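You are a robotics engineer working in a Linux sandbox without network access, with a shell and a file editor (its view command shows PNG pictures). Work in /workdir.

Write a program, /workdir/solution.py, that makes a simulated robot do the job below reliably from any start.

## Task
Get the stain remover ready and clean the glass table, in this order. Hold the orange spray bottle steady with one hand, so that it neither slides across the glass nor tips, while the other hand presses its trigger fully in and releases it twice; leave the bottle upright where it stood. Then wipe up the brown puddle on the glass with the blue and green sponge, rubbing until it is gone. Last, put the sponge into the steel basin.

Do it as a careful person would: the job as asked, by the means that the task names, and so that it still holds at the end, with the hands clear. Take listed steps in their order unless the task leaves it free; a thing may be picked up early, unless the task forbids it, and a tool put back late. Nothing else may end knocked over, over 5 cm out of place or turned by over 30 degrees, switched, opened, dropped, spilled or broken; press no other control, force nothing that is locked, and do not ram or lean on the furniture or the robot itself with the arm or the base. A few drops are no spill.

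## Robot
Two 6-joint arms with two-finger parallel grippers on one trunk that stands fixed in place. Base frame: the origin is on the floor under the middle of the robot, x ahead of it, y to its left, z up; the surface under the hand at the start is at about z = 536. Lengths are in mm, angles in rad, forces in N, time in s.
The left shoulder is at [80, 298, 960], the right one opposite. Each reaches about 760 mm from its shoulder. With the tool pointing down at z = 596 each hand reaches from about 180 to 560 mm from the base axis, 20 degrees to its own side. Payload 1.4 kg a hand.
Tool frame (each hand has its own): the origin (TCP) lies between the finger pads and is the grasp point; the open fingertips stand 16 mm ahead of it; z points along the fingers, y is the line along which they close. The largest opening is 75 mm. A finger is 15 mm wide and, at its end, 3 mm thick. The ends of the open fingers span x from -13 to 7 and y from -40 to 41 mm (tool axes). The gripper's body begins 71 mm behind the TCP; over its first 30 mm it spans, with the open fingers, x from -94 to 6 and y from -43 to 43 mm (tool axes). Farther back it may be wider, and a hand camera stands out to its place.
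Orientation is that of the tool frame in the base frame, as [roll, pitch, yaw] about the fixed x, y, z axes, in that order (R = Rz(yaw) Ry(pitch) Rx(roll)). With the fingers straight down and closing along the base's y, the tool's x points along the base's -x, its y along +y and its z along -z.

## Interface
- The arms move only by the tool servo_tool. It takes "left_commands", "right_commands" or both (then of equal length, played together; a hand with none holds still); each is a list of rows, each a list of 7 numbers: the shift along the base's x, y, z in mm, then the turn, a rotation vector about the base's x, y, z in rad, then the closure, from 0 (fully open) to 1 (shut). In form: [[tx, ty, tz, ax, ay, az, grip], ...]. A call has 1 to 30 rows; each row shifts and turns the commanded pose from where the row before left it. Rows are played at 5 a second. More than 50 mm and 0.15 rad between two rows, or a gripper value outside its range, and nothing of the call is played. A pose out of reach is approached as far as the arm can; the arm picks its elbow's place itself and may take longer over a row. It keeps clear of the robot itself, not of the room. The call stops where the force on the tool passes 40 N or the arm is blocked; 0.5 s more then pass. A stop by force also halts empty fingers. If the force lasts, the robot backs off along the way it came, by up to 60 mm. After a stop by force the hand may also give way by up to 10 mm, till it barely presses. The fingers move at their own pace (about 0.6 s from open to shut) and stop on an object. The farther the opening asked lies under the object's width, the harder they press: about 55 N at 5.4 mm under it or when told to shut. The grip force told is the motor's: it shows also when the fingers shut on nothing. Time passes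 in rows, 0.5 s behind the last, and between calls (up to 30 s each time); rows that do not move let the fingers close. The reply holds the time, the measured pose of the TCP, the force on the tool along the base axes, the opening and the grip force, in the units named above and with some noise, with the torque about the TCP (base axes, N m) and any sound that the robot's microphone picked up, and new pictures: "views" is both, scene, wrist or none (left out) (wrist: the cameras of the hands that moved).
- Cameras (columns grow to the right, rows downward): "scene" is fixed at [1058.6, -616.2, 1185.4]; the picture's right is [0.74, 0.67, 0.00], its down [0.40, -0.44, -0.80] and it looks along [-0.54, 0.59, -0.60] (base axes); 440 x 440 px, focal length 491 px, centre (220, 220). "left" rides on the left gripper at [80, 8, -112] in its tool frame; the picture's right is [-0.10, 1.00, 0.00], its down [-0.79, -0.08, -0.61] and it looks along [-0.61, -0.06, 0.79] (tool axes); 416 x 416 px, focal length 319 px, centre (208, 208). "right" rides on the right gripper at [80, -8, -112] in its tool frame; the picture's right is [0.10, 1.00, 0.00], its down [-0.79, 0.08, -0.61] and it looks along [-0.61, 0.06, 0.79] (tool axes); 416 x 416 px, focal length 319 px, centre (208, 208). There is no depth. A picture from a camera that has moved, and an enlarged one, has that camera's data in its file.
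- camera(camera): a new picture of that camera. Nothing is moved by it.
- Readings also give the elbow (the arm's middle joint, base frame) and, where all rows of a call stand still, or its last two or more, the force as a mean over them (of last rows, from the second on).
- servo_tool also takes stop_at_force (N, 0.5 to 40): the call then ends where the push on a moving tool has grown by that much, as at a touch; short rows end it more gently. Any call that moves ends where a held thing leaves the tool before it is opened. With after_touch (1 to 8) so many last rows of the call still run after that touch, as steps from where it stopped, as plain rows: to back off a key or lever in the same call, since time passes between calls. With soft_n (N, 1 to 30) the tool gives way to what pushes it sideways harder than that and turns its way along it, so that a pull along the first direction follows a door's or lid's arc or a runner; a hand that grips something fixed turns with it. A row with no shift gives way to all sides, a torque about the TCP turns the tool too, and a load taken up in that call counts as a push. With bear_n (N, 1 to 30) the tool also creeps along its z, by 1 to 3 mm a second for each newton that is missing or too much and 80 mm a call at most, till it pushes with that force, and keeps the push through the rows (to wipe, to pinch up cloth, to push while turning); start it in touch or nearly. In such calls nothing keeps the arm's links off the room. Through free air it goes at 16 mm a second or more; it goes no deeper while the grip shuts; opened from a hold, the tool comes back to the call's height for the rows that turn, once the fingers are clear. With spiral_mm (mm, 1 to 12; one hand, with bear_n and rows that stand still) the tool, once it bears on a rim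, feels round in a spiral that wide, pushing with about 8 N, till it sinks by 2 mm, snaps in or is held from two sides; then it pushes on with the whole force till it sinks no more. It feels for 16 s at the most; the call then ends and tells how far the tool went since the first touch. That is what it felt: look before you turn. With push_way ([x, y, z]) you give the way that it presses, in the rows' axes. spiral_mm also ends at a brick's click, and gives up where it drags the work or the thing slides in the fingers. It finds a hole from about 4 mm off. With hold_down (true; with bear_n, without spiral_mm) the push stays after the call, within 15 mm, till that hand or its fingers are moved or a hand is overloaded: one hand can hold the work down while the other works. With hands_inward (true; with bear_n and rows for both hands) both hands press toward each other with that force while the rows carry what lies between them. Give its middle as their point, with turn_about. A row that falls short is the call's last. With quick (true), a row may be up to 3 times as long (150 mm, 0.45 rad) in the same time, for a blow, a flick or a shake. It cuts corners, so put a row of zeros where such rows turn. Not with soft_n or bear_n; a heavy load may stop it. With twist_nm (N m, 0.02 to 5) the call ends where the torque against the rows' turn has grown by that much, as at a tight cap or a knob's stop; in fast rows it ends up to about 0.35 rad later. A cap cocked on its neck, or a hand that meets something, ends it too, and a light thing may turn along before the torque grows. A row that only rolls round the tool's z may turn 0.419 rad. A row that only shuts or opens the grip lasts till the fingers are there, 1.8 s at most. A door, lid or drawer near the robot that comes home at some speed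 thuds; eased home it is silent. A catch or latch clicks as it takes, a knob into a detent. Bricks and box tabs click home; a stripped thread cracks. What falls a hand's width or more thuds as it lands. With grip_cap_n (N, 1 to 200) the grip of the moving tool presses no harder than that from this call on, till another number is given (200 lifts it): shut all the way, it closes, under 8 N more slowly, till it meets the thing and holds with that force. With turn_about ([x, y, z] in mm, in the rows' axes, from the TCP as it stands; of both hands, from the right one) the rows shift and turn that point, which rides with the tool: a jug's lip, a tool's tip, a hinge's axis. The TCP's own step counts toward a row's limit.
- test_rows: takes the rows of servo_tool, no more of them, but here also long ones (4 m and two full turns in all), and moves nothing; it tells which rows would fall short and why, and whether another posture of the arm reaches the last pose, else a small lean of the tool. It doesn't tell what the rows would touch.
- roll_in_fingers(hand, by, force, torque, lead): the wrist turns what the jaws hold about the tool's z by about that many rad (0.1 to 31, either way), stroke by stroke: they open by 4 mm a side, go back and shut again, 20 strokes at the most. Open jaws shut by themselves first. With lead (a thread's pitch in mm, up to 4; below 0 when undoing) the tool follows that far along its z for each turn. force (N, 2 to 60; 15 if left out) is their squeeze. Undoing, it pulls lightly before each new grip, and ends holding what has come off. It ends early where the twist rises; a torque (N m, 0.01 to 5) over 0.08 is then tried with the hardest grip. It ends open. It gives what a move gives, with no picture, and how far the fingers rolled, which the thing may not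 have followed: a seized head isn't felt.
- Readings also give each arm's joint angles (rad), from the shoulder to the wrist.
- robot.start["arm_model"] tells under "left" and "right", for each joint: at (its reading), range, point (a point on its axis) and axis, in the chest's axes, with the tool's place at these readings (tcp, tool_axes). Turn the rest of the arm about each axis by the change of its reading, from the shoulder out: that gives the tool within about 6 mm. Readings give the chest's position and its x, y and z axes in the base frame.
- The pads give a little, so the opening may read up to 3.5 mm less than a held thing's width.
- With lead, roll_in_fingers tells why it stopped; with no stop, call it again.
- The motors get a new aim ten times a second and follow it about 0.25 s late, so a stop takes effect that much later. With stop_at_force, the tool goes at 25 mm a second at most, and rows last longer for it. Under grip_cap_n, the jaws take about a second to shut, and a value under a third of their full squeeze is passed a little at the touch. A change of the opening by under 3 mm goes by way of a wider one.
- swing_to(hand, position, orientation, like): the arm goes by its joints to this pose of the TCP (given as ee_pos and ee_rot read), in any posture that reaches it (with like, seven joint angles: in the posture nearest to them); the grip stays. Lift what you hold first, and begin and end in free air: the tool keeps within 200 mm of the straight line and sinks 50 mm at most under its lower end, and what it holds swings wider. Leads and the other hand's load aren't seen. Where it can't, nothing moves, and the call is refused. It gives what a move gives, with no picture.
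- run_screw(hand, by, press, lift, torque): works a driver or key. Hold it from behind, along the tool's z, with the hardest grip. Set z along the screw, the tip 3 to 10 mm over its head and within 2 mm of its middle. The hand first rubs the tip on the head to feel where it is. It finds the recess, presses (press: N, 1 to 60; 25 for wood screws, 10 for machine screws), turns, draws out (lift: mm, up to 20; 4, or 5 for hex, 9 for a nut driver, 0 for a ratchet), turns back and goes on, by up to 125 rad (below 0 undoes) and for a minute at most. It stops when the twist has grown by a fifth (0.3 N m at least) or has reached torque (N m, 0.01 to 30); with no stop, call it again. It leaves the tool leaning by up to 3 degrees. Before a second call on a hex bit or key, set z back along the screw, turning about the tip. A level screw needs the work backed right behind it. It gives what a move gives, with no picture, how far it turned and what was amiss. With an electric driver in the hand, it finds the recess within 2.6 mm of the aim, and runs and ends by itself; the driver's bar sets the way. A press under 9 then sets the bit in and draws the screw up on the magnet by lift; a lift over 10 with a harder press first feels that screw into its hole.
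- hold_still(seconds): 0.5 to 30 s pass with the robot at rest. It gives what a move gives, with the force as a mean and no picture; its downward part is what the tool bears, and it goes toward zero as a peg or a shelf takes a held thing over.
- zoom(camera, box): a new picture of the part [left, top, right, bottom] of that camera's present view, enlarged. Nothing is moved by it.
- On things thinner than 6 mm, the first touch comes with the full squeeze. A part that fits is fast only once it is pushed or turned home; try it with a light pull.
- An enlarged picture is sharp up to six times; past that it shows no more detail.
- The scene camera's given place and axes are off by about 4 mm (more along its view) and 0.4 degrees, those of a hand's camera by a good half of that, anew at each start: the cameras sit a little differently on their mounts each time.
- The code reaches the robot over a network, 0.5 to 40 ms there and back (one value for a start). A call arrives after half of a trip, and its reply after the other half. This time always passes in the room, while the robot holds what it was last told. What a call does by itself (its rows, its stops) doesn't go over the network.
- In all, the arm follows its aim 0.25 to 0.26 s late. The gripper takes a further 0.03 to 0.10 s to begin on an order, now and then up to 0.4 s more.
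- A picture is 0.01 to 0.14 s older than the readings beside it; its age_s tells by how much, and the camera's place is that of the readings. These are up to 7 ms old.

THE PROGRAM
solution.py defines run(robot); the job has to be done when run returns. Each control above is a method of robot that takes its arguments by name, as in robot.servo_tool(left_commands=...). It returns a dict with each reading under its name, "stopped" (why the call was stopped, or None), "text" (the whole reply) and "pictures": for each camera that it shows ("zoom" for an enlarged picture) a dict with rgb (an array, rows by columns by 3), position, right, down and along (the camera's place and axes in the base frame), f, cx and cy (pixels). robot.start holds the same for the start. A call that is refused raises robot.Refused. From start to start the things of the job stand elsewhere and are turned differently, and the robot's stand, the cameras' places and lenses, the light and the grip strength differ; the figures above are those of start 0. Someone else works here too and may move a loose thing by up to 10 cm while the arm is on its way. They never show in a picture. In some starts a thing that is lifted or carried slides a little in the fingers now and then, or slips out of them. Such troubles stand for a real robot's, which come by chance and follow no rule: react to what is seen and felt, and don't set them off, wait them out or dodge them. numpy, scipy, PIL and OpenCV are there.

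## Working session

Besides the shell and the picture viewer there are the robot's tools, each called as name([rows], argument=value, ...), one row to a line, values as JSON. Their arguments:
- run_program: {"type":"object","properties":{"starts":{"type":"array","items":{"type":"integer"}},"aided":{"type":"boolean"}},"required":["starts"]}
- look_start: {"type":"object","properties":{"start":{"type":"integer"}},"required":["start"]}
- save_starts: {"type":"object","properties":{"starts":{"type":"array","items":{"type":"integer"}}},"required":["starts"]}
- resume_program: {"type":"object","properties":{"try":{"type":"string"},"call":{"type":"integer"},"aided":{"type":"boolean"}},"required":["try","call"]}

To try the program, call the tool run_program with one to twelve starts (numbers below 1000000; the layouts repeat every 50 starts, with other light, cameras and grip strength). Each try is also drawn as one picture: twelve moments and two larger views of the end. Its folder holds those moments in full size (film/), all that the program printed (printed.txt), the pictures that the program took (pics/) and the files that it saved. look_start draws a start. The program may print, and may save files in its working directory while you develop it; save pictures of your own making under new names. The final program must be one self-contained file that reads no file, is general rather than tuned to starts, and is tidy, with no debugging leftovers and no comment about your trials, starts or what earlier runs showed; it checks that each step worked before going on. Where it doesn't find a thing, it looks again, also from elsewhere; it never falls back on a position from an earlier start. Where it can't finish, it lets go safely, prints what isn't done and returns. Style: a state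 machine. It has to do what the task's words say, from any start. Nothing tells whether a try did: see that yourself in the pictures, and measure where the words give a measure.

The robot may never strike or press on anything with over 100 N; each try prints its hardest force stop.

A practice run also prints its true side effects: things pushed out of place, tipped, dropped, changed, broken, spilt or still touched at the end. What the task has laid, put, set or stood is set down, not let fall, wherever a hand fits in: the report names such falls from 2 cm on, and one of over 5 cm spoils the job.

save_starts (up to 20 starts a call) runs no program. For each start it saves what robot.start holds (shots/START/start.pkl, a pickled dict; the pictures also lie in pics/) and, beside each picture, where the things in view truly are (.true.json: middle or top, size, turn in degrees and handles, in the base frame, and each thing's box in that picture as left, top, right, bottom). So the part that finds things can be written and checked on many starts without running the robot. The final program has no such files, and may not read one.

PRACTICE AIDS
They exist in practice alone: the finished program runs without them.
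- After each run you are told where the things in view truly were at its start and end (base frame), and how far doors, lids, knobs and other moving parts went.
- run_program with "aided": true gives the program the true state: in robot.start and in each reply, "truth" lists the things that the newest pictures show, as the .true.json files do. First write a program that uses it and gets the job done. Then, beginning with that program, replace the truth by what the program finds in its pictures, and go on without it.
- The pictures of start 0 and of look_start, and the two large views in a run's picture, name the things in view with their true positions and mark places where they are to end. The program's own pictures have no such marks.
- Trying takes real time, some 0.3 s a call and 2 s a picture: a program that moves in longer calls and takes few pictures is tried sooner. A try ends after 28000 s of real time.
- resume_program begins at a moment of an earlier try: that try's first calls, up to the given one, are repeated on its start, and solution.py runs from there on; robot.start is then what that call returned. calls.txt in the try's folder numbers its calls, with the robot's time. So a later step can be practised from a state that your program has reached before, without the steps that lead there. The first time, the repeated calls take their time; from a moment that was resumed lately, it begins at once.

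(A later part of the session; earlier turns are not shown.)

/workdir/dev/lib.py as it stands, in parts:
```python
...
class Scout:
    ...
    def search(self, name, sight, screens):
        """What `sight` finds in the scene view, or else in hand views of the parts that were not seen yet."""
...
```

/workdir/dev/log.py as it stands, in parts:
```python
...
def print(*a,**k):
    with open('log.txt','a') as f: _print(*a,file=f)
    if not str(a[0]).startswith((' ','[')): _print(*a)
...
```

```bash
cd /workdir; cat src/30_vision*; ls runs | tail -20
```

```text
# --------------------------------------------------------------------------- pictures

class Camera:
    """A pinhole camera; its place has the picture's right, its down and the line of sight as axes."""

    def __init__(self, picture):
        axes = np.array([picture["right"], picture["down"], picture["along"]], float).T
        self.place = pose(axes, picture["position"])
        self.focal = picture["f"]
        self.centre = np.array([picture["cx"], picture["cy"]], float)
        self.size = np.array(np.shape(picture["rgb"])[1::-1])

    @property
    def origin(self):
        return self.place[:3, 3]

    @property
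    def axes(self):
        return self.place[:3, :3].T

    def depth(self, points):
        return (np.asarray(points, float) - self.origin) @ self.axes[2]

    def project(self, points):
        local = (np.asarray(points, float) - self.origin) @ self.axes.T
        return self.centre + self.focal * local[..., :2] / np.maximum(local[..., 2:], 1.0)

    def ray(self, pixel):
        return np.append((pixel - self.centre) / self.focal, 1.0) @ self.axes

    def on_level(self, point, height):
        """Where the line of sight through this point meets the height."""
        ray = point - self.origin
        return self.origin + ray * (height - self.origin[2]) / ray[2]

    def would_show(self, points, balls):
        pixels = self.project(points)
        return ((pixels > 12) & (pixels < self.size - 12)).all(1) & unblocked(self.origin, points, balls)


class View(Camera):
    """One picture with its camera, fixed or on a hand; `seen` is zero where something known hides the room."""

    def __init__(self, picture, fixed=False):
        super().__init__(picture)
        self.fixed = fixed
        self.colour = cv2.GaussianBlur(np.asarray(picture["rgb"], np.float32), (0, 0), 0.8)
        self.seen = np.ones(self.colour.shape[:2], np.float32)
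        red, green, blue = cv2.split(self.colour)
        self.tints = {
            "orange": ramp(excess(red, green), 0.10, 0.22),
            "blue-green": ramp(excess(np.maximum(green, blue), red), 0.09, 0.20),
            "dark": 4 * ramp(-np.log(red + green + blue + 30), -7.0, -3.4),
        }

    def shows(self, points):
        return (self.sample(self.seen, self.project(points)) > 0.99) & (self.depth(points) > 20)

    def sample(self, image, pixels):
        """The image at these pixels (any array of pairs); zero outside it."""
        flat = (np.asarray(pixels).reshape(-1, 2) - 0.5).astype(np.float32)
        count, width = len(flat), 1024
        grid = np.resize(flat, (count // width + 1, width, 2))
        values = cv2.remap(image, grid, None, cv2.INTER_LINEAR).reshape(-1, *image.shape[2:])
        return values[:count].reshape(np.shape(pixels)[:-1] + image.shape[2:])

    def hull(self, points):
        pixels = self.project(points)
        index = cv2.convexHull(pixels.astype(np.float32), returnPoints=False)[:, 0]
        return index, pixels[index]

    def paint(self, canvas, points, value):
        """Fills the points' hull on a canvas of the picture's size, or one with an even border round that."""
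        border = (len(canvas) - len(self.seen)) / 2
        corners = np.clip(self.hull(points)[1] + border - 0.5, -20000, 20000)
        cv2.fillConvexPoly(canvas, np.round(corners * 16).astype(np.int32), value, cv2.LINE_8, 4)

    def hide(self, place, solids, margin):
        """Marks what these convex solids cover, and a margin (rad) around it, as not seen."""
        hidden = np.zeros(self.seen.shape, np.uint8)
        for corners in solids:
            if self.depth(apply(place, corners)).min() > 5:
                self.paint(hidden, apply(place, corners), 1)
        self.seen[grown(hidden, margin * self.focal) > 0] = 0

    def hide_balls(self, balls):
        for *centre, radius in balls:
            depth = self.depth(centre)
            if depth > radius + 5:
                pixel = np.round(self.project(centre)).astype(int)
                cv2.circle(self.seen, tuple(map(int, pixel)), int(self.focal * (radius + 4) / depth), 0, -1)


def grown(mask, radius):
    return cv2.dilate(mask, disc(radius))


def disc(radius):
    return cv2.getStructuringElement(cv2.MORPH_ELLIPSE, (2 * int(radius) + 1,) * 2)


def excess(first, second):
    return (first - second) / (first + second + 12)


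def ramp(values, low, high):
    return np.clip((values - low) / (high - low), 0, 1).astype(np.float32)


def hand_solids(opening):
    """Convex pieces of the fingers and the palm, in the tool frame."""
    levels = [(16, -5, 0, 3), (-20, -35, 2, 8), (-40, -55, 3, 17), (-58, -94, 4, 27), (-72, -94, 4, 27)]
    solids = [np.array([(x, s * (opening / 2 + y), z) for z, far, inner, outer in pair
                        for x in (far, 7) for y in (inner, outer)], float)
              for pair in itertools.pairwise(levels) for s in (-1, 1)]
    return solids + [np.array(list(itertools.product((-94, 7), (-66, 66), (-64, -92))), float)]


# --------------------------------------------------------------------------- shapes and their fit

def ring(z, a, b, power=2.0, count=32):
    steps = np.linspace(0, 2 * np.pi, count, endpoint=False)
    cos, sin = np.cos(steps), np.sin(steps)
    return np.column_stack([a * np.sign(cos) * np.abs(cos) ** (2 / power),
                            b * np.sign(sin) * np.abs(sin) ** (2 / power), np.full(count, float(z))])


def tube(radius, low, high):
    return np.vstack([ring(low, radius, radius, count=24), ring(high, radius, radius, count=24)])


def slab(profile, half_width):
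    return np.array([(x, y, z) for x, z in profile for y in (-half_width, half_width)], float)


def rounded_slab(profile, half_width, radius):
    profile = np.array(profile, float)
    edges = np.roll(profile, -1, 0) - profile
    after = np.column_stack([-edges[:, 1], edges[:, 0]]) / np.linalg.norm(edges, axis=1)[:, None]
    after *= np.sign((profile.mean(0) - profile[0]) @ after[0])
    before = np.roll(after, 1, 0)
    inward = (after + before) / (1 + (after * before).sum(1))[:, None]
    return np.vstack([slab(profile + a * radius * inward, half_width - b * radius)
                      for a, b in ((0, 1), (0.3, 0.3), (1, 0))])


@dataclass
class Shape:
    """A thing as convex parts (tinted or not, corners), standing on its origin.

    `girths` are (half width surely inside, half width surely outside, height) and `period` is the turn after
    which it looks the same. The first `lower` parts lie behind the untinted ones when it is seen from above.
    """

    parts: list
    tint: str
    middle: tuple
    balls: np.ndarray = None
    girths: tuple = ()
    period: float = 2 * np.pi
    lower: int = 0

    @property
    def solids(self):
        return [corners for _, corners in self.parts]

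    @property
    def size(self):
        return np.ptp(np.vstack(self.solids), axis=0)


def bottle_shape():
    """The spray bottle, with its nozzle toward +x."""
    body = np.vstack([ring(0, 39, 24.4, 2.6), ring(3.5, 40.8, 25.9, 2.6), ring(74, 40.8, 25.9, 2.6),
                      ring(83.5, 39.5, 23, 2.7), ring(126.5, 17.5, 16.6, 2.3), ring(136.3, 13.5, 13.5)])
    orange = [body, tube(13.5, 135, 163), tube(16.4, 161.7, 179.5), tube(11.2, 179, 195),
              slab([(44, 206), (57.5, 206), (57.5, 220.6), (44, 220.6)], 7.4),
              slab([(30, 202), (39.4, 202), (46.6, 174.5), (39.7, 174.5)], 6.1),
              slab([(38.5, 155), (43.6, 155), (46.6, 174.5), (39.7, 174.5)], 6.1)]
    crown = [(-19.7, 188.7), (-32, 213.1), (-23.7, 220.1)]
    head = [rounded_slab(crown + [(43.5, 223.7), (43.5, 202.4), (14.2, 192.8)], 12, 2.6),
            rounded_slab([(-19.7, 188.7), (-33.8, 178.4), (-40.1, 183.6)] + crown[1:], 12, 2.6)]
    balls = [(x, 0, z, 29) for x in (-15, 15) for z in (18, 45, 72)]
    balls += [(0, 0, 102, 29), (0, 0, 135, 17), (0, 0, 168, 18), (42, 0, 165, 11), (38, 0, 190, 12),
              (-30, 0, 192, 16), (-18, 0, 208, 18), (5, 0, 208, 19), (28, 0, 211, 18), (48, 0, 213, 13)]
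    return Shape([(True, part) for part in orange] + [(False, part) for part in head],
                 "orange", (0, 0, 150), np.array(balls, float),
                 girths=((18, 55, 10), (18, 55, 50), (16, 52, 80), (12, 45, 100), (8, 36, 120), (6, 30, 145)), lower=3)


def block(length, width, height):
    """The sponge, lying on a face of this length and width."""
    corner = np.linspace(0, np.pi / 2, 5)
    solid = np.array([(a * (length / 2 - 7 + radius * np.cos(t)), b * (width / 2 - 7 + radius * np.sin(t)), z)
                      for z, radius in ((0, 6), (2, 7), (height - 2, 7), (height, 6))
                      for a in (-1, 1) for b in (-1, 1) for t in corner])
    balls = list(itertools.product(*(np.linspace(15 - size / 2, size / 2 - 15, round(size / 30)) + shift
                                     for size, shift in ((length, 0), (width, 0), (height, height / 2))), [19]))
    return Shape([(True, solid)], "blue-green", (0, 0, height / 2), np.array(balls, float),
                 girths=tuple((width / 3, 66, z) for z in (0, height / 2, height)), period=np.pi)


def fingers_shape(opening):
    """The ends of both fingers, in the tool frame."""
    levels = [(14.9, -3.1, 6, 0, 2.1), (13, -6.9, 7, 0, 2.3), (-8, -25.1, 7, 0.6, 5.8), (-28, -42, 7, 2, 12.1)]
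    return Shape([(True, np.array([(x, s * (opening / 2 + y), z) for z, far, near, inner, outer in pair
                                   for x in (far, near) for y in (inner, outer)], float))
                  for pair in itertools.pairwise(levels) for s in (-1, 1)], "dark", (0, 0, 0))


BOTTLE = bottle_shape()
SPONGES = [block(94, 63.5, 32), block(94, 34, 62)]
BASIN_RADIUS, BASIN_HEIGHT, BASIN_FLOOR = 120.0, 77.0, 3.0
BASIN = Shape([(False, np.vstack([ring(0, 88, 88), ring(BASIN_HEIGHT, 125, 125)]))], "dark", (0, 0, BASIN_HEIGHT),
              np.array([(*point, 9) for z, radius in ((BASIN_HEIGHT - 6, 116), (48, 106), (22, 94))
                        for point in ring(z, radius, radius, count=36)]))


@dataclass
class Thing:
    shape: Shape
    place: np.ndarray

    @property
    def middle(self):
        return apply(self.place, self.shape.middle)

    @property
    def balls(self):
        return placed(self.place, self.shape.balls)


def silhouette(view, place, parts):
    mask = np.zeros(view.seen.shape, np.uint8)
    for _, corners in parts:
        view.paint(mask, apply(place, corners), 1)
    return mask.astype(np.float32)


def tinted_area(shape, view, place, border=0):
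    """Where the shape's tint shows, with nearer parts painted over farther ones."""
    mask = np.zeros(np.add(view.seen.shape, 2 * border), np.uint8)
    for tint, corners in sorted(shape.parts, key=lambda part: -view.depth(apply(place, part[1].mean(0)))):
        view.paint(mask, apply(place, corners), int(tint))
    return mask.astype(np.float32)


def cover(shape, view, place):
    """How well the tinted parts and the tint close to them cover each other, from 0 to 1."""
    mask = tinted_area(shape, view, place)
    grow = 2 * int(15 * view.focal / max(view.depth(place[:3, 3]), 50)) + 1
    near = cv2.dilate(mask, np.ones((grow, grow), np.uint8)) * view.seen
    tint = view.tints[shape.tint]
    whole = np.maximum(tint, mask) * near + 0.3 * mask * (1 - view.seen)
    return float((tint * mask * near).sum() / whole.sum().clip(1))


def outline(shape, view, place, spacing=4.0):
    """Points of the shape (own frame) on its visible outline, their normals in the picture, and their kind.

    The kind is 1 where the tint lies inside, -1 where it lies outside and 0 for an edge without it.
    """
    points, normals, tinted = [], [], []
    for tint, corners in shape.parts:
        index, pixels = view.hull(apply(place, corners))
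        edges = np.roll(pixels, -1, 0) - pixels
        lengths = np.linalg.norm(edges, axis=1) + 1e-9
        marks = np.concatenate([[0], np.cumsum(lengths)])
        along = np.arange(spacing / 2, marks[-1], max(spacing, marks[-1] / 400))
        k = np.searchsorted(marks, along, "right") - 1
        share = ((along - marks[k]) / lengths[k])[:, None]
        points.append(corners[index[k]] * (1 - share) + corners[np.roll(index, -1)[k]] * share)
        normals.append(np.column_stack([edges[k, 1], -edges[k, 0]]) / lengths[k, None])
        tinted.append(np.full(len(k), tint))
    points, normals, tinted = np.vstack(points), np.vstack(normals), np.concatenate(tinted)
    probes = view.project(apply(place, points))[:, None] + np.array([-4, 2.5, 5])[:, None] * normals[:, None]

    def beside(parts):
        return view.sample(silhouette(view, place, parts), probes[:, 1:])

    keep, kinds = beside(shape.parts).max(1) < 0.3, tinted.astype(int)
    lower, upper = shape.parts[:shape.lower], shape.parts[shape.lower:]
    if lower and apply(np.linalg.inv(place), view.origin)[2] > points[:, 2].max():
        over = ~tinted & (beside(lower).min(1) > 0.7) & (beside(upper).max(1) < 0.3)
        keep, kinds[over] = keep | over, -1
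    keep &= view.sample(view.seen, probes).min(1) > 0.99
    return points[keep], normals[keep], kinds[keep]


def find_edges(view, tint, pixels, normals, kinds, reach):
    """How far along each normal the picture's edge lies, and how sure that is."""
    steps = np.arange(-reach - 2, reach + 2.1, 0.5)
    line = pixels[:, None] + steps[None, :, None] * normals[:, None]
    tone, colour = view.sample(view.tints[tint], line), view.sample(view.colour, line)
    seen = view.sample(view.seen, line) > 0.99
    contrast = np.linalg.norm(colour[:, 2:-6] - colour[:, 6:-2], axis=2) / 60
    drop = np.clip(kinds[:, None] * (tone[:, :-8] - tone[:, 8:]), 0, 1) * np.sqrt(contrast)
    strength = np.where(kinds[:, None] != 0, drop, contrast) * (seen[:, :-8] & seen[:, 8:])
    strength *= np.exp(-0.5 * (steps[4:-4] / reach) ** 2)
    best = strength.max(1)
    return steps[4:-4][strength.argmax(1)], np.clip(2 * best, 0, 1) * (best > 0.08)


def fit_shape(shape, view, guess, spread, reaches=(20, 14, 10, 7, 5, 4, 3, 3)):
    """Moves the guess till the shape's outline lies on the picture's edges.

    `spread` tells how far the guess may be off: three shifts (mm) and three turns (rad).
    Gives the place and a score up to 1 for how well outline and tint were found there.
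    """
    pivot = apply(guess, shape.middle)
    state = np.zeros(6)

    def moved(change):
        rotation = turn(change[3:])
        return pose(rotation, pivot + change[:3] - rotation @ pivot) @ guess

    found = 0.0
    for reach in reaches:
        place = moved(state * spread)
        points, normals, kinds = outline(shape, view, place)
        tinted = kinds != 0
        if tinted.sum() < 15:
            return guess, 0.0
        pixels = view.project(apply(place, points))
        offsets, weights = find_edges(view, shape.tint, pixels, normals, kinds, reach)
        found = float(np.mean(((np.abs(offsets) < 2) & (weights > 0))[tinted]))
        weights = weights * np.where(tinted, 1.0, 0.7 * (reach <= 10))
        targets, scale = pixels + offsets[:, None] * normals, max(1.0, reach / 4)

        def misfit(trial):
            error = ((view.project(apply(moved(trial * spread), points)) - targets) * normals).sum(1) / scale
            return np.concatenate([0.5 * weights * error / (1 + error ** 2) ** 0.4, trial])

        state = least_squares(misfit, state, max_nfev=8).x
    place = moved(state * spread)
    return place, (found + cover(shape, view, place)) / 2 if shape.girths else found


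def slide_onto(shape, view, guess, reach):
    """The guess swung about the camera, by up to `reach` pixels, onto the shape's tint."""
    border = 2 * int(reach / 2)
    mask = tinted_area(shape, view, guess, border)
    pattern = mask - 0.6 * cv2.dilate(mask, np.ones((25, 25), np.uint8)) * (1 - mask)
    image = (view.tints[shape.tint] - 0.25) * view.seen
    halved = (cv2.resize(a, None, fx=0.5, fy=0.5, interpolation=cv2.INTER_AREA) for a in (pattern, image))
    offset = border - 2 * np.array(cv2.minMaxLoc(cv2.matchTemplate(*halved, cv2.TM_CCORR))[3])
    pixel = np.clip(view.project(apply(guess, shape.middle)), 0, view.size)
    return swung(guess, view.origin, view.ray(pixel), view.ray(pixel + offset))


039_start0
039_start11
039_start16
039_start18
039_start19
039_start20
039_start26
039_start7
040_start0
040_start11
040_start18
040_start21
040_start22
040_start24
040_start25
040_start26
040_start27
040_start28
040_start29
041_start21
```

```bash
cd /workdir; cut -c1-260 runs/041_start21/log.txt | head -120; ls runs/041_start21
```

```text
[0] t=0 survey
     [6] fit orange 224 scene [ 396.4 -117.1] 0.89
     [7] rim [ 674. -208.] 0.79
     [8] rim [ 672. -210.] 0.75
     [10] fit blue-green 32 scene [623.2 232.4] 0.99
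     [10] fit blue-green 62 scene [636.2 235.9] 0.50
    bottle [ 396.4 -117.1] err[-6.2  0. ] -1d basin [ 672. -210.] err[-4. -2.] 0d sponge [623.2 232.4] err[-2.8  4.4] -0d B[410.0, -121.0, 648.0] 152.0 0
[10] t=4 aim
     [13] see left orange [0.88, 0.88] c0.83 d[ 8.1 -1.3  3. ] r[0.3 3.1 0.7] rel[-50.1  99.6 214.5] sh[0. 0. 0.] tw[0. 0. 0.]
     [16] see right orange [0.84, 0.85] c0.86 d[-14.2 -13.8  -3. ] r[-1.   7.5 -0.1] rel[-66.   -0.9 313.1] sh[0. 0. 0.] tw[0. 0. 0.]
[16] t=31 take_hold
     home right [  4.1   0.  214.5] z [0.17, 0.0, -0.98]  room0.80 gap31
     [19] see right orange [0.88, 0.88] c0.90 d[ 0.4 -1.1 -3.4] r[0.4 0.6 0.2] rel[ -9.    1.2 271.1] sh[-7.7 10.9 -2.7] tw[ 1.  -7.5  0.1]
     [21] see right orange [0.92] c0.91 d[-0.9  0.6 -0.1] r[0.2 0.1 0. ] rel[ -2.    0.1 253.6] sh[-7.7 10.9 -2.7] tw[ 1.  -7.5  0.1]
     [24] see right orange [0.94] c0.92 d[0.4 0.5 0.5] r[ 0.1 -0.1  0. ] rel[  3.8  -0.4 213.9] sh[-7.7 10.9 -2.7] tw[ 1.  -7.5  0.1]
     miss [ 0.4 -0.4  0.6] [-0.2  0.2 -0.1]
    bottle [ 396.4 -117.1] err[-6.2 -1. ] -1d basin [ 672. -210.] err[-4. -2.] 0d sponge [623.2 232.4] err[-2.8  4.4] -0d B[410.0, -120.0, 648.0] 152.0 0 holder right 23.8 52.6
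[26] t=42 reach_trigger
     [27] see left orange [0.88, 0.88] c0.82 d[ 0.4  0.2 -0. ] r[-0.   0.1  0.1] rel[-50.   99.  214.5] sh[-10.2   1.6  -3.4] tw[-0.3 -3.1 -0.7]
     home left [ 13.4   1.5 170.3] z [0.11, -0.91, -0.41] (+1, 24, -7, 20) m 6.8 room0.25 gap26
     [31] see left orange [0.83, 0.83] c0.76 d[0.  0.2 0.9] r[ 0.1  0.1 -0.3] rel[  5.4  51.3 188.9] sh[-10.4   1.4  -3.3] tw[-0.3 -3.1 -0.8]
     [33] see left orange [0.82] c0.73 d[ 0.1  0.2 -0. ] r[-0. -0.  0.] rel[  8.1  37.7 185.5] sh[-10.4   1.4  -3.3] tw[-0.3 -3.1 -0.8]
     [36] see left orange [0.81] c0.71 d[1.8 1.4 0.2] r[-0.  -0.   0.3] rel[ 10.7  20.5 179.6] sh[-10.4   1.4  -3.3] tw[-0.3 -3.1 -0.8]
     [39] see left orange [0.8] c0.68 d[-0.1 -0.9  0.4] r[-0.1  0.  -0.1] rel[ 12.4   2.8 169.1] sh[-10.4   1.4  -3.3] tw[-0.3 -3.1 -0.8]
     [44] see left orange [0.77] c0.64 d[-1.6 -1.  -0.2] r[-0.3  0.1  0.2] rel[ 15.3   2.7 172.3] sh[-10.4   1.4  -3.3] tw[-0.3 -3.1 -0.8]
     [48] see left orange [0.79] c0.65 d[-0.1 -0.4  0.8] r[-0.  -0.1 -0.2] rel[ 12.    1.9 168.8] sh[-10.4   1.4  -3.3] tw[-0.3 -3.1 -0.8]
     miss [-1.1  1.7  0.1] [0.1 0.2 0.2]
    B[410.0, -121.0, 648.0] 152.0 0
[48] t=57 pump
     trigger 55.7 35.0 66.1 55.4 20.0 [409.0, -119.0, 649.0]
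     trigger 74.8 0.1 66.1 55.4 -0.0 [407.0, -118.0, 649.0]
     [54] see left orange [0.78] c0.68 d[-3.   3.6 -0.3] r[-0.3 -0.5  0.5] rel[ 17.7   1.6 164.9] sh[-10.4   1.4  -3.3] tw[-0.3 -3.1 -0.8]
     [58] see left orange [0.79] c0.66 d[1.1 0.1 0.2] r[ 0.  0. -0.] rel[ 12.3   1.7 169. ] sh[-10.4   1.4  -3.3] tw[-0.3 -3.1 -0.8]
    B[407.0, -118.0, 649.0] 152.0 1
[58] t=65 pump
     trigger 56.2 36.2 66.1 55.4 20.0 [406.0, -117.0, 649.0]
     trigger 74.9 0.0 66.1 55.4 -0.0 [406.0, -117.0, 649.0]
    B[406.0, -117.0, 649.0] 153.0 1
[63] t=70 release
     [70] see right orange [0.92, 0.92] c0.90 d[-3.3  3.8  0.3] r[-0.1  0.   0.8] rel[ -4.2  -0.9 268.1] sh[-8.2 11.6  0.3] tw[ 0.3 -8.1 -0.2]
    bottle [ 396.4 -117.1] err[-3.2 -3. ] -1d basin [ 672. -210.] err[-4. -2.] 0d sponge [623.2 232.4] err[-2.8  4.4] -0d B[407.0, -118.0, 648.0] 152.0 0
[74] t=86 find_puddle
    stains 7024 [403.2  87.6 536. ]
[76] t=86 pick
     [79] see left blue-green [0.88, 0.89] c0.86 d[-0.2 -6.2 -1.5] r[-1.1  1.5  0.6] rel[-96.6  21.5  99.4] sh[0. 0. 0.] tw[0. 0. 0.]
     home left [-6.3  0.2 27.2] z [0.64, -0.11, -0.76]  room0.10 gap433
     [82] see left blue-green [0.86, 0.86] c0.85 d[ 1.1  0.5 -1.4] r[0.2 0.4 0.3] rel[-41.    4.6  65.7] sh[-2.8  5.3 -1.8] tw[ 1.1 -1.5 -0.6]
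     [84] see left blue-green [0.86] c0.85 d[ 0.4  0.8 -0.8] r[-0.1 -0.  -0.1] rel[-30.2   3.8  54.6] sh[-2.8  5.3 -1.8] tw[ 1.1 -1.5 -0.6]
     [89] see left blue-green [0.86] c0.84 d[ 0.1 -1.4 -1.2] r[-0.3  0.2  0.2] rel[-4.2  0.4 27.5] sh[-2.8  5.3 -1.8] tw[ 1.1 -1.5 -0.6]
     miss [-1.8  0.1  1. ] [ 0.1 -0.1 -0.1]
    left 37.6 5.9 shift[-2.8  5.3  1.6] twist[ 1.4 -2.1 -0.6]
[92] t=110 wipe
     [94] fit orange 224 scene [ 393.4 -114.2] 0.89
     [94] rim [ 674. -208.] 0.78
     [95] rim [ 672. -210.] 0.75
     wipe plan 1756 covered 1.0 rows 88
    B[407.0, -118.0, 648.0] 152.0 0 left 38.0 5.5 shift[-2.8  5.3  1.6] twist[ 1.4 -2.1 -0.6]
[103] t=141 hand_over
     held sponge: believed [499.9 -10.4 596.5] true [501.0, -15.0, 589.0]
     set down at [500. -10. 552.] tip 0 gap 100
     [115] fit blue-green 32 scene [500.3 -12.5] 0.97
     [115] fit blue-green 62 scene [507.2   1.6] 0.57
    bottle [ 393.4 -114.2] err[-6.3 -0. ] -0d basin [ 672. -210.] err[-4. -2.] 0d sponge [500.3 -12.5] err[-3.7  2.5] 0d
[115] t=174 inspect
    stains 0 
[116] t=174 pick
     [119] see right blue-green [0.28, 0.93] c0.85 d[ -6.  -24.8 -13.6] r[-2.5  7.9  0. ] rel[ 97.5 -12.4 121.3] sh[0. 0. 0.] tw[0. 0. 0.]
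     home right [ 6.   0.  22.4] z [-0.5, 0.0, -0.87]  room0.03 gap267
     [122] see right blue-green [0.94, 0.94] c0.89 d[ 0.2  2.  -3.1] r[ 0.8  0.5 -0. ] rel[31.1  2.8 67.6] sh[-9.  20.1  5.3] tw[ 2.5 -7.9 -0. ]
     [124] see right blue-green [0.95] c0.89 d[ 0.9  1.7 -0.7] r[0.1 0.  0. ] rel[22.7  0.8 53.9] sh[-9.  20.1  5.3] tw[ 2.5 -7.9 -0. ]
     [132] see right blue-green [0.19] c0.33 d[-0.8  0.5 -3. ] r[-0.   0.4  0.1] rel[ 2.1 -6.4 26.9] sh[-9.  20.1  5.3] tw[ 2.5 -7.9 -0. ]
    left 75.2 0.0 shift[0. 0. 0.] twist[0. 0. 0.]
Setback while picking up the sponge: the right hand does not see the blue-green thing where it was
   ! call 135 stopped in row 6 (right hand): the arm was blocked; the commanded pose is now the measured one
[137] t=204 survey
     [139] fit orange 224 scene [703.5 400.2] 0.53
     [140] fit orange 224 scene [ 373.5 -198.1] 0.24
     [141] fit orange 224 scene [903.  -78.8] 0.44
     lookout for 10 points
     [144] see right orange [0.01, 0.0] c0.00 d[1.3 1.5 2.7] r[-0.1  0.1 -0. ] rel[-46.4 -87.5 289.6] sh[0. 0. 0.] tw[0. 0. 0.]
     [146] fit orange 224 hand [171.2 -75.4] 0.41
     lookout for 254 points
     [149] see right orange [0.01, 0.24] c0.32 d[-41.5 -33.2 -66.7] r[-8.6  8.   1.9] rel[ -36.3 -246.3  317. ] sh[0. 0. 0.] tw[0. 0. 0.]
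     [151] fit orange 224 hand [ 271.9 -319.2] 0.58
     [151] fit orange 224 hand [ 278.2 -280.2] 0.48
     lookout for 86 points
     [154] see right orange [0.0, 0.0] c0.00 d[1.2 1.6 0.5] r[-0.2  0.   0.4] rel[-11.2  27.9 295.6] sh[0. 0. 0.] tw[0. 0. 0.]
     lookout for 38 points
     [159] see right orange [0.0, 0.01] c0.00 d[-42.8  68.5  62.1] r[14.9  0.9  9.5] rel[  18.9 -170.2  282.5] sh[0. 0. 0.] tw[0. 0. 0.]
     lookout for 14 points
     [164] see left orange [0.0, 0.33] c0.44 d[-45.  -61.5  41.3] r[-12.1   3.6  -8.7] rel[-121.2   99.4  286.9] sh[0. 0. 0.] tw[0. 0. 0.]
     [166] fit orange 224 hand [ 326.9 -232.4] 0.50
     [166] fit orange 224 hand [ 330.6 -186.4] 0.34
     [166] fit orange 224 hand [ 327.7 -236.4] 0.49
    bottle [ 393.4 -114.2] err[ 60.6 198.7] -20d basin [ 672. -210.] err[-4. -2.] 0d sponge [500.3 -12.5] err[-13.7 -20.5] -33d B[341.0, -314.0, 558.0] 172.0 96
Setback while finding the things: the bottle is not to be seen
[166] t=246 survey
     [168] fit orange 224 scene [709.6 401.5] 0.53
     [169] fit orange 224 scene [903.  -78.7] 0.44
     [170] fit orange 224 scene [ 376.4 -207.4] 0.24
     lookout for 10 points
     [173] see right orange [0.0, 0.0] c0.00 d[ 2.8 -1.7  0.7] r[ 0.2  0.3 -0. ] rel[-116.9 -112.3  299.3] sh[0. 0. 0.] tw[0. 0. 0.]
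     [175] fit orange 224 hand [172.  -75.1] 0.41
     [175] fit orange 224 hand [168.9 -63. ] 0.42
     lookout for 3 points
     [178] see right orange [0.0, 0.0] c0.00 d[-36.6  64.4  39.8] r[15.3  6.1  4.1] rel[ 57.2 -57.7 287. ] sh[0. 0. 0.] tw[0. 0. 0.]
     lookout for 3 points
     [183] see right orange [0.01, 0.01] c0.00 d[-43.1  69.7  64.8] r[14.6  1.   9.2] rel[  21.  -172.2  280.6] sh[0. 0. 0.] tw[0. 0. 0.]
     lookout for 254 points
     [188] see right orange [0.01, 0.24] c0.33 d[-42.9 -34.4 -68.5] r[-8.5  7.8  2.3] rel[ -35.1 -242.   324.3] sh[0. 0. 0.] tw[0. 0. 0.]
     [190] fit orange 224 hand [ 261.7 -278.9] 0.51
     [190] fit orange 224 hand [ 274.7 -320.3] 0.61
     lookout for 84 points
     [193] see right orange [0.0, 0.0] c0.00 d[ 4.  -6.6  0.6] r[-0.1  0.3  0.3] rel[-87.2   0.5 299.5] sh[0. 0. 0.] tw[0. 0. 0.]
    bottle [ 393.4 -114.2] err[ 60.6 198.7] -20d basin [ 672. -210.] err[-4. -2.] 0d sponge [500.3 -12.5] err[-13.7 -20.5] -33d B[341.0, -314.0, 558.0] 172.0 96
Setback while finding the things: the bottle is not to be seen
[195] t=295 survey
     [197] fit orange 224 scene [703.7 399.8] 0.53
     [198] fit orange 224 scene [903.1 -78.6] 0.44
     [199] fit orange 224 scene [ 375.  -197.4] 0.24
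calls.txt
film
film.png
log.txt
moves.txt
pics
printed.txt
see_013.pkl
see_016.pkl
see_019.pkl
see_021.pkl
see_024.pkl
see_027.pkl
see_031.pkl
see_033.pkl
see_036.pkl
see_039.pkl
see_044.pkl
see_048.pkl
see_054.pkl
see_058.pkl
see_070.pkl
see_079.pkl
see_082.pkl
see_084.pkl
see_089.pkl
see_119.pkl
see_122.pkl
see_124.pkl
see_132.pkl
see_144.pkl
see_149.pkl
see_154.pkl
see_159.pkl
see_164.pkl
see_173.pkl
see_178.pkl
see_183.pkl
see_188.pkl
see_193.pkl
see_202.pkl
see_207.pkl
see_212.pkl
see_217.pkl
see_222.pkl
see_231.pkl
see_236.pkl
see_241.pkl
see_246.pkl
see_251.pkl
see_260.pkl
see_265.pkl
see_270.pkl
see_275.pkl
see_280.pkl
see_289.pkl
see_294.pkl
see_299.pkl
see_304.pkl
see_309.pkl
see_318.pkl
see_323.pkl
see_328.pkl
see_333.pkl
see_338.pkl
see_347.pkl
see_352.pkl
see_357.pkl
see_362.pkl
see_367.pkl
see_376.pkl
see_381.pkl
see_386.pkl
see_391.pkl
see_396.pkl
see_405.pkl
see_410.pkl
see_415.pkl
see_420.pkl
see_425.pkl
see_434.pkl
see_439.pkl
see_444.pkl
see_449.pkl
see_454.pkl
solution.py
```

```bash
cd /workdir; python3 - <<'E'
import glob,re,numpy as np
rows=[]
for f in sorted(glob.glob('runs/0[34]*/log.txt')):
    L=open(f).read().split('\n');prev=''
    for l in L:
        m=re.search(r'see (\w+) (\S+) \[([\d., ]+)\] c\S+ d\[([^\]]*)\] r\[([^\]]*)\].*sh\[([^\]]*)\]',l)
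        if m and ',' in m[3] and max(map(float,m[3].split(',')))>0.6:
            d=np.array(m[4].split(),float);r=np.array(m[5].split(),float)
            rows.append((np.linalg.norm(d[:2]),f[5:-8],m[1],m[2],d,r,m[6]))
rows.sort(key=lambda r:-r[0])
for r in rows[:14]:print(r)
print(len(rows))
E
grep -il "moved\|someone\|slip" runs/*/printed.txt | head; cat runs/040_start26/printed.txt | head -20
```

```text
(np.float64(39.96561021678513), '040_start24', 'left', 'orange', array([ -6.7, -39.4,  13.4]), array([-4.1, -1.3, -1.7]), '0. 0. 0.')
(np.float64(35.67590223105787), '039_start11', 'left', 'orange', array([ -7.4, -34.9,   5.8]), array([-0.4, -1.1, -1. ]), '0. 0. 0.')
(np.float64(35.21959681768092), '031_start24', 'left', 'orange', array([ -2.9, -35.1,   8.4]), array([-4.1, -1.8, -2.2]), '0. 0. 0.')
(np.float64(32.90774984711048), '039_start11', 'left', 'orange', array([-12.6, -30.4,   9.4]), array([-0.9, -1.5, -3. ]), '0. 0. 0.')
(np.float64(30.822394455979566), '033_start11', 'right', 'orange', array([13.1, 27.9, 11. ]), array([ 2.8, -3.6,  1.3]), '0. 0. 0.')
(np.float64(29.10068727710739), '033_start16', 'left', 'orange', array([ 23.4, -17.3,  14.1]), array([-2.9, -4.4, -0.1]), '0. 0. 0.')
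(np.float64(28.627609051403507), '039_start16', 'left', 'orange', array([ 22.5, -17.7,  14.3]), array([-2.9, -4.3, -0.1]), '0. 0. 0.')
(np.float64(28.35577542582816), '033_start11', 'left', 'orange', array([-10.6, -26.3,  -1.8]), array([ 0.5, -3. ,  1.3]), '0. 0. 0.')
(np.float64(28.178005607210743), '039_start11', 'left', 'orange', array([ -4.6, -27.8,   3.5]), array([-0.5, -1.3, -1.6]), '0. 0. 0.')
(np.float64(28.017851452243804), '039_start11', 'left', 'orange', array([ -8.8, -26.6,   4.2]), array([ 0.3, -2.1, -2.4]), '0. 0. 0.')
(np.float64(27.04736586065268), '034_start23', 'left', 'orange', array([  1.6, -27. ,   9. ]), array([-0.7, -1.9, -1.5]), '0. 0. 0.')
(np.float64(26.612027356065905), '033_start16', 'right', 'orange', array([26.6, -0.8, 20.4]), array([ 1.5, -2.7, -1.6]), '0. 0. 0.')
(np.float64(25.909457732650445), '039_start16', 'right', 'orange', array([25.9,  0.7, 21.9]), array([ 1.6, -2.9, -1.6]), '0. 0. 0.')
(np.float64(25.72411320143029), '039_start16', 'left', 'orange', array([ 15.8, -20.3,  24.3]), array([-4. , -3.9, -0.7]), '0. 0. 0.')
554
runs/037_start26/printed.txt
The job is done.
```

```bash
cd /workdir; grep -i "moved\|someone\|slip" runs/037_start26/printed.txt; for d in 040_start24 039_start11 039_start16; do echo $d; grep -E "^\[|see|home|err" runs/$d/log.txt | cut -c1-200 | head -16; done; ls runs/040_start24; head -5 runs/040_start24/calls.txt
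```

```text
Refused: row 1 steps farther than a row can; nothing moved
040_start24
[0] t=0 survey
    bottle [ 450.8 -115.9] err[ 0.5 10.3] -1d basin [ 658. -260.] err[-1. 10.] 0d sponge [541.2 159.5] err[1.2 8.5] 0d B[449.0, -118.0, 648.0] -81.0 0
[10] t=4 aim
     [14] see left orange [0.35, 0.91] c0.86 d[ -7.5 -24.4  -1. ] r[-1.8  1.  -0.9] rel[ 15.1  44.8 179.6] sh[0. 0. 0.] tw[0. 0. 0.]
     [17] see right orange [0.0, 0.75] c0.80 d[ -7.8 -23.6   0.9] r[-2.2  5.5  2.7] rel[ 16.8   1.8 301.2] sh[0. 0. 0.] tw[0. 0. 0.]
[17] t=35 take_hold
     home right [ 17.9   0.  216. ] z [-0.17, -0.0, -0.98]  room0.45 gap28
     [20] see right orange [0.69, 0.68] c0.56 d[ 0.7 -0.1  1.6] r[1.1 0.4 0.4] rel[ 31.    0.5 268.7] sh[-5.9 17.8  0.1] tw[ 2.2 -5.5 -2.7]
     [22] see right orange [0.65] c0.48 d[-0.9  0.1 -0.1] r[-0.  0.  0.] rel[ 24.1  -0.4 256.5] sh[-5.9 17.8  0.1] tw[ 2.2 -5.5 -2.7]
     [25] see right orange [0.57] c0.43 d[-0.2 -0.1  0.9] r[-0.1  0.  -0.1] rel[ 17.8   0.8 214.2] sh[-5.9 17.8  0.1] tw[ 2.2 -5.5 -2.7]
    bottle [ 450.8 -115.9] err[-0.5 10.3] -1d basin [ 658. -260.] err[-1. 10.] 0d sponge [541.2 159.5] err[1.2 8.5] 0d B[450.0, -118.0, 648.0] -81.0 0 holder right 23.8 47.5
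[27] t=48 reach_trigger
     [28] see left orange [0.86, 0.86] c0.78 d[ 0.6 -0.1  0.2] r[0.1 0.2 0.2] rel[ 15.7  44.9 178.8] sh[ 6.8 22.8  0.5] tw[ 1.8 -1.   0.9]
     home left [ 14.5   3.5 158.1] z [0.1, -0.84, -0.53] (+1, 32, -7,  0) m 4.7 room0.15 gap21
     [32] see left orange [0.86, 0.86] c0.81 d[-2.1 -2.2  2.5] r[ 0.  -0.2 -0.2] rel[ 11.2  47.5 181.8] sh[ 6.1 23.   0.2] tw[ 1.8 -1.2  0.6]
     [37] see left orange [0.87] c0.81 d[2.4 2.5 0.2] r[ 0.1 -0.   0.2] rel[  8.7  40.3 177.3] sh[ 6.1 23.   0.2] tw[ 1.8 -1.2  0.6]
039_start11
[0] t=0 survey
    bottle [500.8  52.9] err[ 4.4 20.5] -2d basin [ 516. -324.] err[-9.  3.] 0d sponge [396.9 307. ] err[-7.1 11. ] 0d B[489.0, 36.0, 648.0] -26.0 0
[17] t=14 aim
     [20] see left orange [0.83, 0.83] c0.76 d[-10.  -23.1  -1.1] r[ 0.5 -3.   0.7] rel[  52.4 -128.1  217.6] sh[0. 0. 0.] tw[0. 0. 0.]
     [23] see right orange [0.91, 0.92] c0.90 d[-8.6  1.6 13.2] r[ 3.5 -3.2  1.6] rel[108.   13.  198.2] sh[0. 0. 0.] tw[0. 0. 0.]
[23] t=41 take_hold
     home right [ 21.3   0.  213.6] z [-0.87, -0.0, -0.5]  room0.42 gap39
     [26] see right orange [0.96, 0.95] c0.92 d[-6.1  0.1  1.1] r[ 0.4 -0.1  0.3] rel[ 63.4  -3.4 239.4] sh[12.1  4.  -9.7] tw[-3.5  3.2 -1.6]
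     [28] see right orange [0.95] c0.91 d[ 2.  -2.2  2. ] r[-0.2 -0.3 -0.3] rel[ 58.   -0.4 231.9] sh[12.1  4.  -9.7] tw[-3.5  3.2 -1.6]
     [32] see right orange [0.93] c0.90 d[ 1.5 -0.1  0.9] r[ 0.3 -0.1 -1. ] rel[ 23.1  -0.1 213.2] sh[12.1  4.  -9.7] tw[-3.5  3.2 -1.6]
    bottle [500.8  52.9] err[ 4.4 21.5] -2d basin [ 516. -324.] err[-9.  3.] 0d sponge [396.9 307. ] err[-7.1 11. ] 0d B[489.0, 35.0, 648.0] -26.0 0 holder right 23.8 48.4
[34] t=57 reach_trigger
     [35] see left orange [0.84, 0.84] c0.76 d[-0.6 -1.8 -0.9] r[ 0.5 -0.2  0.6] rel[  51.4 -130.8  216.9] sh[15.2 23.6 -0.6] tw[-0.5  3.  -0.7]
     home left [ 15.    3.  166.3] z [-0.22, 0.89, -0.41] (+1, 24, 14, 10) m 7.5 room0.30 gap19
     [39] see left orange [0.86, 0.86] c0.76 d[ 4.5 -0.4  1. ] r[-0.3 -0.5 -0.3] rel[ 29.8 -43.1 189.7] sh[17.4 25.8 -1. ] tw[-1.   3.3 -1.2]
     [41] see left orange [0.82] c0.76 d[ 0.8 -0.2 -0. ] r[-0.1  0.  -0.1] rel[ 25.8 -31.5 182.4] sh[17.4 25.8 -1. ] tw[-1.   3.3 -1.2]
039_start16
[0] t=0 survey
    bottle [578.3  42.7] err[-13.9   6.4] 0d basin [ 614. -244.] err[-14.   1.] 0d sponge [332.1 308.3] err[-15.9  10.3] -1d B[593.0, 28.0, 648.0] 96.0 0
[10] t=4 aim
     [13] see right orange [0.83, 0.82] c0.67 d[-2.1  1.3 32.2] r[ 3.9 -2.7 -0.3] rel[  44.1 -117.8   95.5] sh[0. 0. 0.] tw[0. 0. 0.]
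     [16] see left orange [0.41, 0.83] c0.87 d[ 22.5 -17.7  14.3] r[-2.9 -4.3 -0.1] rel[-143.6  -10.7  230.7] sh[0. 0. 0.] tw[0. 0. 0.]
[16] t=33 take_hold
     home left [ -9.8   0.  211.5] z [0.77, 0.0, -0.64]  room0.38 gap88
     [19] see left orange [0.93, 0.93] c0.95 d[-5.8  1.2  8.9] r[ 0.3  0.5 -0.9] rel[-50.1   4.1 238. ] sh[-17.   13.8  -4.7] tw[2.9 4.3 0.1]
     [22] see left orange [0.91] c0.95 d[ 0.2  0.9 -0. ] r[-0.2 -0.3  0.1] rel[-39.4   1.7 237.9] sh[-17.   13.8  -4.7] tw[2.9 4.3 0.1]
     [25] see left orange [0.93] c0.94 d[-0.3 -1.5  0.5] r[-0.5  0.3  0.2] rel[-10.3  -0.6 211.8] sh[-17.   13.8  -4.7] tw[2.9 4.3 0.1]
    bottle [578.3  42.7] err[-12.9   7.4] 0d basin [ 614. -244.] err[-14.   1.] 0d sponge [332.1 308.3] err[-15.9  10.3] -1d B[592.0, 27.0, 648.0] 96.0 0 holder left 23.7 51.9
[27] t=45 reach_trigger
     [28] see right orange [0.82, 0.82] c0.67 d[-0.7 -0.4  0.3] r[ 0.2 -0.5 -0.3] rel[  44.4 -118.    96. ] sh[ -0.3  -6.  -23.3] tw[-3.9  2.7  0.3]
     home right [ 16.6  -4.1 153.6] z [-0.24, 0.97, -0.07] (-1,  4, 14, -0) m 6.8 room0.11 gap18
     [32] see right orange [0.97, 0.97] c0.96 d[-4.1 -7.2  2.4] r[-0.   0.2 -0.3] rel[ 23.  -52.4 153.2] sh[  0.2  -6.4 -22.4] tw[-4.1  3.2  0.7]
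     [36] see right orange [0.97] c0.96 d[ 0.2 -1.3  0.1] r[ 0.1 -0.2  0.1] rel[ 25.3 -42.  157.1] sh[  0.2  -6.4 -22.4] tw[-4.1  3.2  0.7]
calls.txt
film
film.png
log.txt
pics
printed.txt
see_014.pkl
see_017.pkl
see_020.pkl
see_022.pkl
see_025.pkl
see_028.pkl
see_032.pkl
see_037.pkl
see_040.pkl
see_044.pkl
see_047.pkl
see_053.pkl
see_060.pkl
see_065.pkl
see_070.pkl
see_082.pkl
see_092.pkl
see_095.pkl
see_099.pkl
see_104.pkl
see_109.pkl
see_152.pkl
see_157.pkl
see_160.pkl
see_163.pkl
see_165.pkl
solution.py
1 0.1 s test_rows
2 2.2 s servo_tool
3 2.3 s test_rows
4 4.2 s servo_tool
5 4.3 s camera
```

```bash
cd /workdir; for f in runs/03[4-9]*/log.txt runs/040*/log.txt; do echo -n "${f:5:11} "; grep -o "room[0-9.-]*" $f | sed 's/room//' | tr '\n' ' '; echo; done | awk '{k=$1; sub(/^[0-9]*_/,"",k); sub(/\/.*/,"",k); a[k]=$0} END{for(k in a) print a[k]}' | sort -k1.10; ls dev; sed -n 115,137p runs/041_start21/moves.txt | cut -c1-250 | head -5; awk '$1>=117 && $1<=137' runs/041_start21/moves.txt | cut -c1-260
```

```text
040_start0/ 0.31 0.24 0.71 0.46 
034_start1/ 0.26 0.28 0.22 0.28 
040_start11 0.46 0.17 0.77 0.32 
034_start12 0.46 0.17 0.28 0.29 
034_start14 0.02 0.29 0.17 0.55 
039_start16 0.38 0.11 0.83 0.51 
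034_start17 1.06 0.16 0.51 0.38 
040_start18 0.48 0.14 0.23 0.25 
039_start19 1.07 0.27 0.38 0.76 
034_start2/ 0.47 0.16 0.26 0.64 
039_start20 0.26 0.11 0.46 0.61 
040_start21 0.80 0.26 0.08 0.02 
040_start22 0.06 0.29 0.62 0.56 
034_start23 0.36 0.34 0.77 0.59 
040_start24 0.45 0.15 0.50 0.22 
040_start25 0.31 0.40 0.39 0.31 
040_start26 0.83 0.17 0.80 0.36 0.42 0.63 
040_start27 0.79 0.34 0.39 0.51 
040_start28 0.69 0.27 0.50 0.43 
040_start29 0.35 0.21 0.21 0.27 0.32 0.64 
034_start3/ 0.84 0.32 0.37 0.69 
034_start4/ 0.26 0.22 0.43 0.30 
039_start7/ 0.56 0.12 0.31 0.73 
034_start8/ 0.59 0.27 0.81 0.48 
034_start9/ 0.26 0.02 0.56 0.38 
aik.py
clear.py
common.py
cover.py
exp_close.py
exp_fric.py
exp_grip.py
exp_joint.py
exp_meet.py
exp_noise.py
exp_pump.py
exp_pump2.py
exp_self.py
exp_servo.py
exp_slow.py
exp_sync.py
exp_var.py
exp_wipe.py
exp_zoom.py
fing.py
ik0.py
kin.py
lib.py
log.py
mktab.py
pics.py
plan0.py
puddles.pkl
shape.py
showfit.py
t.py
t1.py
t2.py
t21.py
tab-1.pkl
tab1.pkl
terr.py
tfind.py
tmeet.py
tpark.py
tpinch.py
tpinch2.py
tplan.py
tpump.py
tpump2.py
troute.py
tsee.py
tstain.py
ttab.py
tz2.py
tzoom.py
u.py
245 left 10 sum [-88.9 -92.5 -65.5] [ -9.4 -16.  -58.4] from [328.1 331.8 901.4] pos [241.3, 240.0, 836.1] rot [-3.14, 0.3, 2.124] q [0.293, -0.241, 0.0, 2.623, 0.532, 1.372, -0.703] F [3.3, -2.2, -0.2] 75.2 0.0 
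248 left 10 sum [90.9 91.9 62.8] [ 9.7 16.4 58.9] from [239.6 239.3 835.9] pos [330.6, 328.7, 898.4] rot [-3.136, -0.005, 3.141] q [-0.093, 0.22, 0.0, 1.911, 1.016, 1.566, -0.093] F [-6.9, -1.4, -1.3] 75.2 0.0 
250 right 11 sum [ -9.5 252.5 -65.5] [ 0.  -0.6 40.5] from [ 330.2 -330.9  898.6] pos [319.5, -81.9, 834.8] rot [3.14, -0.003, -2.445] q [0.698, 0.546, 0.0, 1.719, 0.88, 1.569, 0.002] F [-4.1, -5.1, -0.1] 75.0 0.1 
253 right 11 sum [   7.2 -251.5   68.8] [  0.3  -0.1 -39.9] from [320.5 -79.  832.7] pos [329.6, -329.8, 901.1] rot [-3.137, -0.002, -3.138] q [-0.091, 0.209, 0.0, 1.911, 1.023, 1.576, -0.094] F [6.4, 0.0, 1.0] 75.0 0.1 
259 right 14 sum [ 73.3 172.2 -69.2] [ 0.1  0.4 62.7] from [ 327.6 -330.4  901.9] pos [399.8, -159.4, 835.2] rot [3.141, 0.004, -2.053] q [0.461, 0.609, 0.0, 1.614, 0.916, 1.569, -0.628] F [-5.9, -3.6, 0.2] 75.0 0.2 
118 right 20 sum [  91.3  344.8 -258.2] [ -6.9 -20.5 -22.3] from [ 328.2 -329.8  901.7] pos [424.9, 17.7, 652.0] rot [-3.129, 0.346, 2.73] q [0.747, 1.229, 0.0, 1.229, 0.552, 1.892, 1.14] F [0.1, -0.1, 1.9] 75.0 0.1 
121 right 6 sum [ 59.3 -39.3 -53.1] [-5.5 -1.3  1.1] from [419.6  14.9 643.7] pos [480.4, -21.4, 595.5] rot [-3.038, 0.408, 2.782] q [0.646, 1.508, 0.0, 0.883, 0.614, 1.97, 1.0] F [-8.5, -6.8, 5.7] 75.0 0.0 
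123 right 3 sum [  6.7  -0.5 -15.8] [ 1.   0.6 -0.2] from [478.8 -24.7 590.4] pos [489.7, -21.1, 581.1] rot [-3.048, 0.405, 2.766] q [0.634, 1.6, 0.0, 0.744, 0.656, 1.963, 1.0] F [-3.8, -1.8, 3.7] 75.0 0.1 
125 right 5 sum [ 16.8  -4.6 -31.4] [ 0.8 -0.8  0.3] from [485.9 -25.  574.7] pos [494.7, -34.7, 535.5] rot [-3.028, 0.389, 2.785] q [0.606, 1.852, 0.0, 0.405, 0.752, 1.955, 0.958] F [1.0, 3.3, -3.0] 75.0 0.1 
126 right 1 sum [ 8.7  8.  15.6] [ 1.  -1.3  0. ] from [499.6 -32.1 539.2] pos [511.9, -22.1, 558.6] rot [-3.086, 0.42, 2.761] q [0.604, 1.784, 0.0, 0.45, 0.714, 1.95, 0.958] F [6.8, 5.1, -5.5] 75.0 0.1 
127 right 1 sum [ -9.   -6.8 -13.9] [-1.1  1.3 -0.1] from [510.4 -22.5 557.8] pos [499.1, -30.5, 542.7] rot [-3.044, 0.394, 2.78] q [0.606, 1.84, 0.0, 0.4, 0.756, 1.95, 0.958] F [-2.9, -2.5, 2.3] 75.0 0.1 
128 right 1 sum [11.3  8.2 16. ] [ 1.1 -1.6  0.1] from [499.6 -30.6 541.7] pos [501.4, -29.1, 543.6] rot [-3.047, 0.394, 2.779] q [0.604, 1.881, 0.0, 0.305, 0.805, 1.95, 0.958] F [0.6, 1.0, -5.1] 75.0 0.0 
129 right 1 sum [-1.9 -1.5 -1.5] [-0.1  0.3  0. ] from [510.3 -22.8 556.3] pos [522.2, -14.7, 568.3] rot [-3.119, 0.438, 2.749] q [0.604, 1.794, 0.0, 0.389, 0.728, 1.95, 0.958] F [3.3, 1.7, -1.5] 75.0 0.0 
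130 right 1 sum [-15.8 -10.8 -19.8] [-1.7  2.5 -0.1] from [513.7 -20.6 560.8] pos [517.8, -18.7, 556.0] rot [-3.11, 0.435, 2.751] q [0.604, 1.812, 0.0, 0.405, 0.703, 1.95, 0.96] F [3.6, 3.8, -0.7] 75.0 0.0 
131 right 1 sum [-4.2 -1.3 -1.6] [-0.6  0.7  0.1] from [501.4 -29.  542.6] pos [510.4, -21.9, 550.9] rot [-3.086, 0.419, 2.758] q [0.606, 1.836, 0.0, 0.374, 0.742, 1.951, 0.965] F [4.5, 2.9, -0.1] 75.0 0.0 
133 right 1 sum [11.8  7.2  9.7] [ 1.5 -2.  -0.4] from [498.6 -29.1 541.2] pos [509.3, -22.2, 553.2] rot [-3.077, 0.412, 2.76] q [0.607, 1.862, 0.0, 0.305, 0.794, 1.95, 0.969] F [-0.8, -0.4, 3.5] 75.0 0.0 
134 right 3 sum [0. 0. 0.] [0. 0. 0.] from [510.4 -21.9 550.9] pos [514.5, -18.8, 557.6] rot [-3.094, 0.424, 2.751] q [0.606, 1.855, 0.0, 0.304, 0.784, 1.95, 0.969] F [-0.4, -0.1, 1.8] 75.0 0.1 
135 right 6 sum [-18.7  17.4  60.5] [ 0.7 -1.1 -0.3] from [510.4 -21.9 550.9] pos [504.9, 4.5, 625.1] rot [3.107, 0.451, 2.715] q [0.649, 1.44, 0.0, 0.906, 0.536, 1.946, 1.018] F [-5.5, -4.5, 4.3] 74.9 0.0 stopped in row 6 (right hand): the arm was blocked; th
137 right 17 sum [-177.2 -334.8  276.4] [ 4.4 27.1 22. ] from [504.9   4.5 625.1] pos [312.9, -337.8, 882.2] rot [-3.094, -0.036, -3.117] q [-0.096, 0.206, 0.0, 2.004, 0.962, 1.621, -0.12] F [2.1, 0.6, -1.5] 75.0 0.2 
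```

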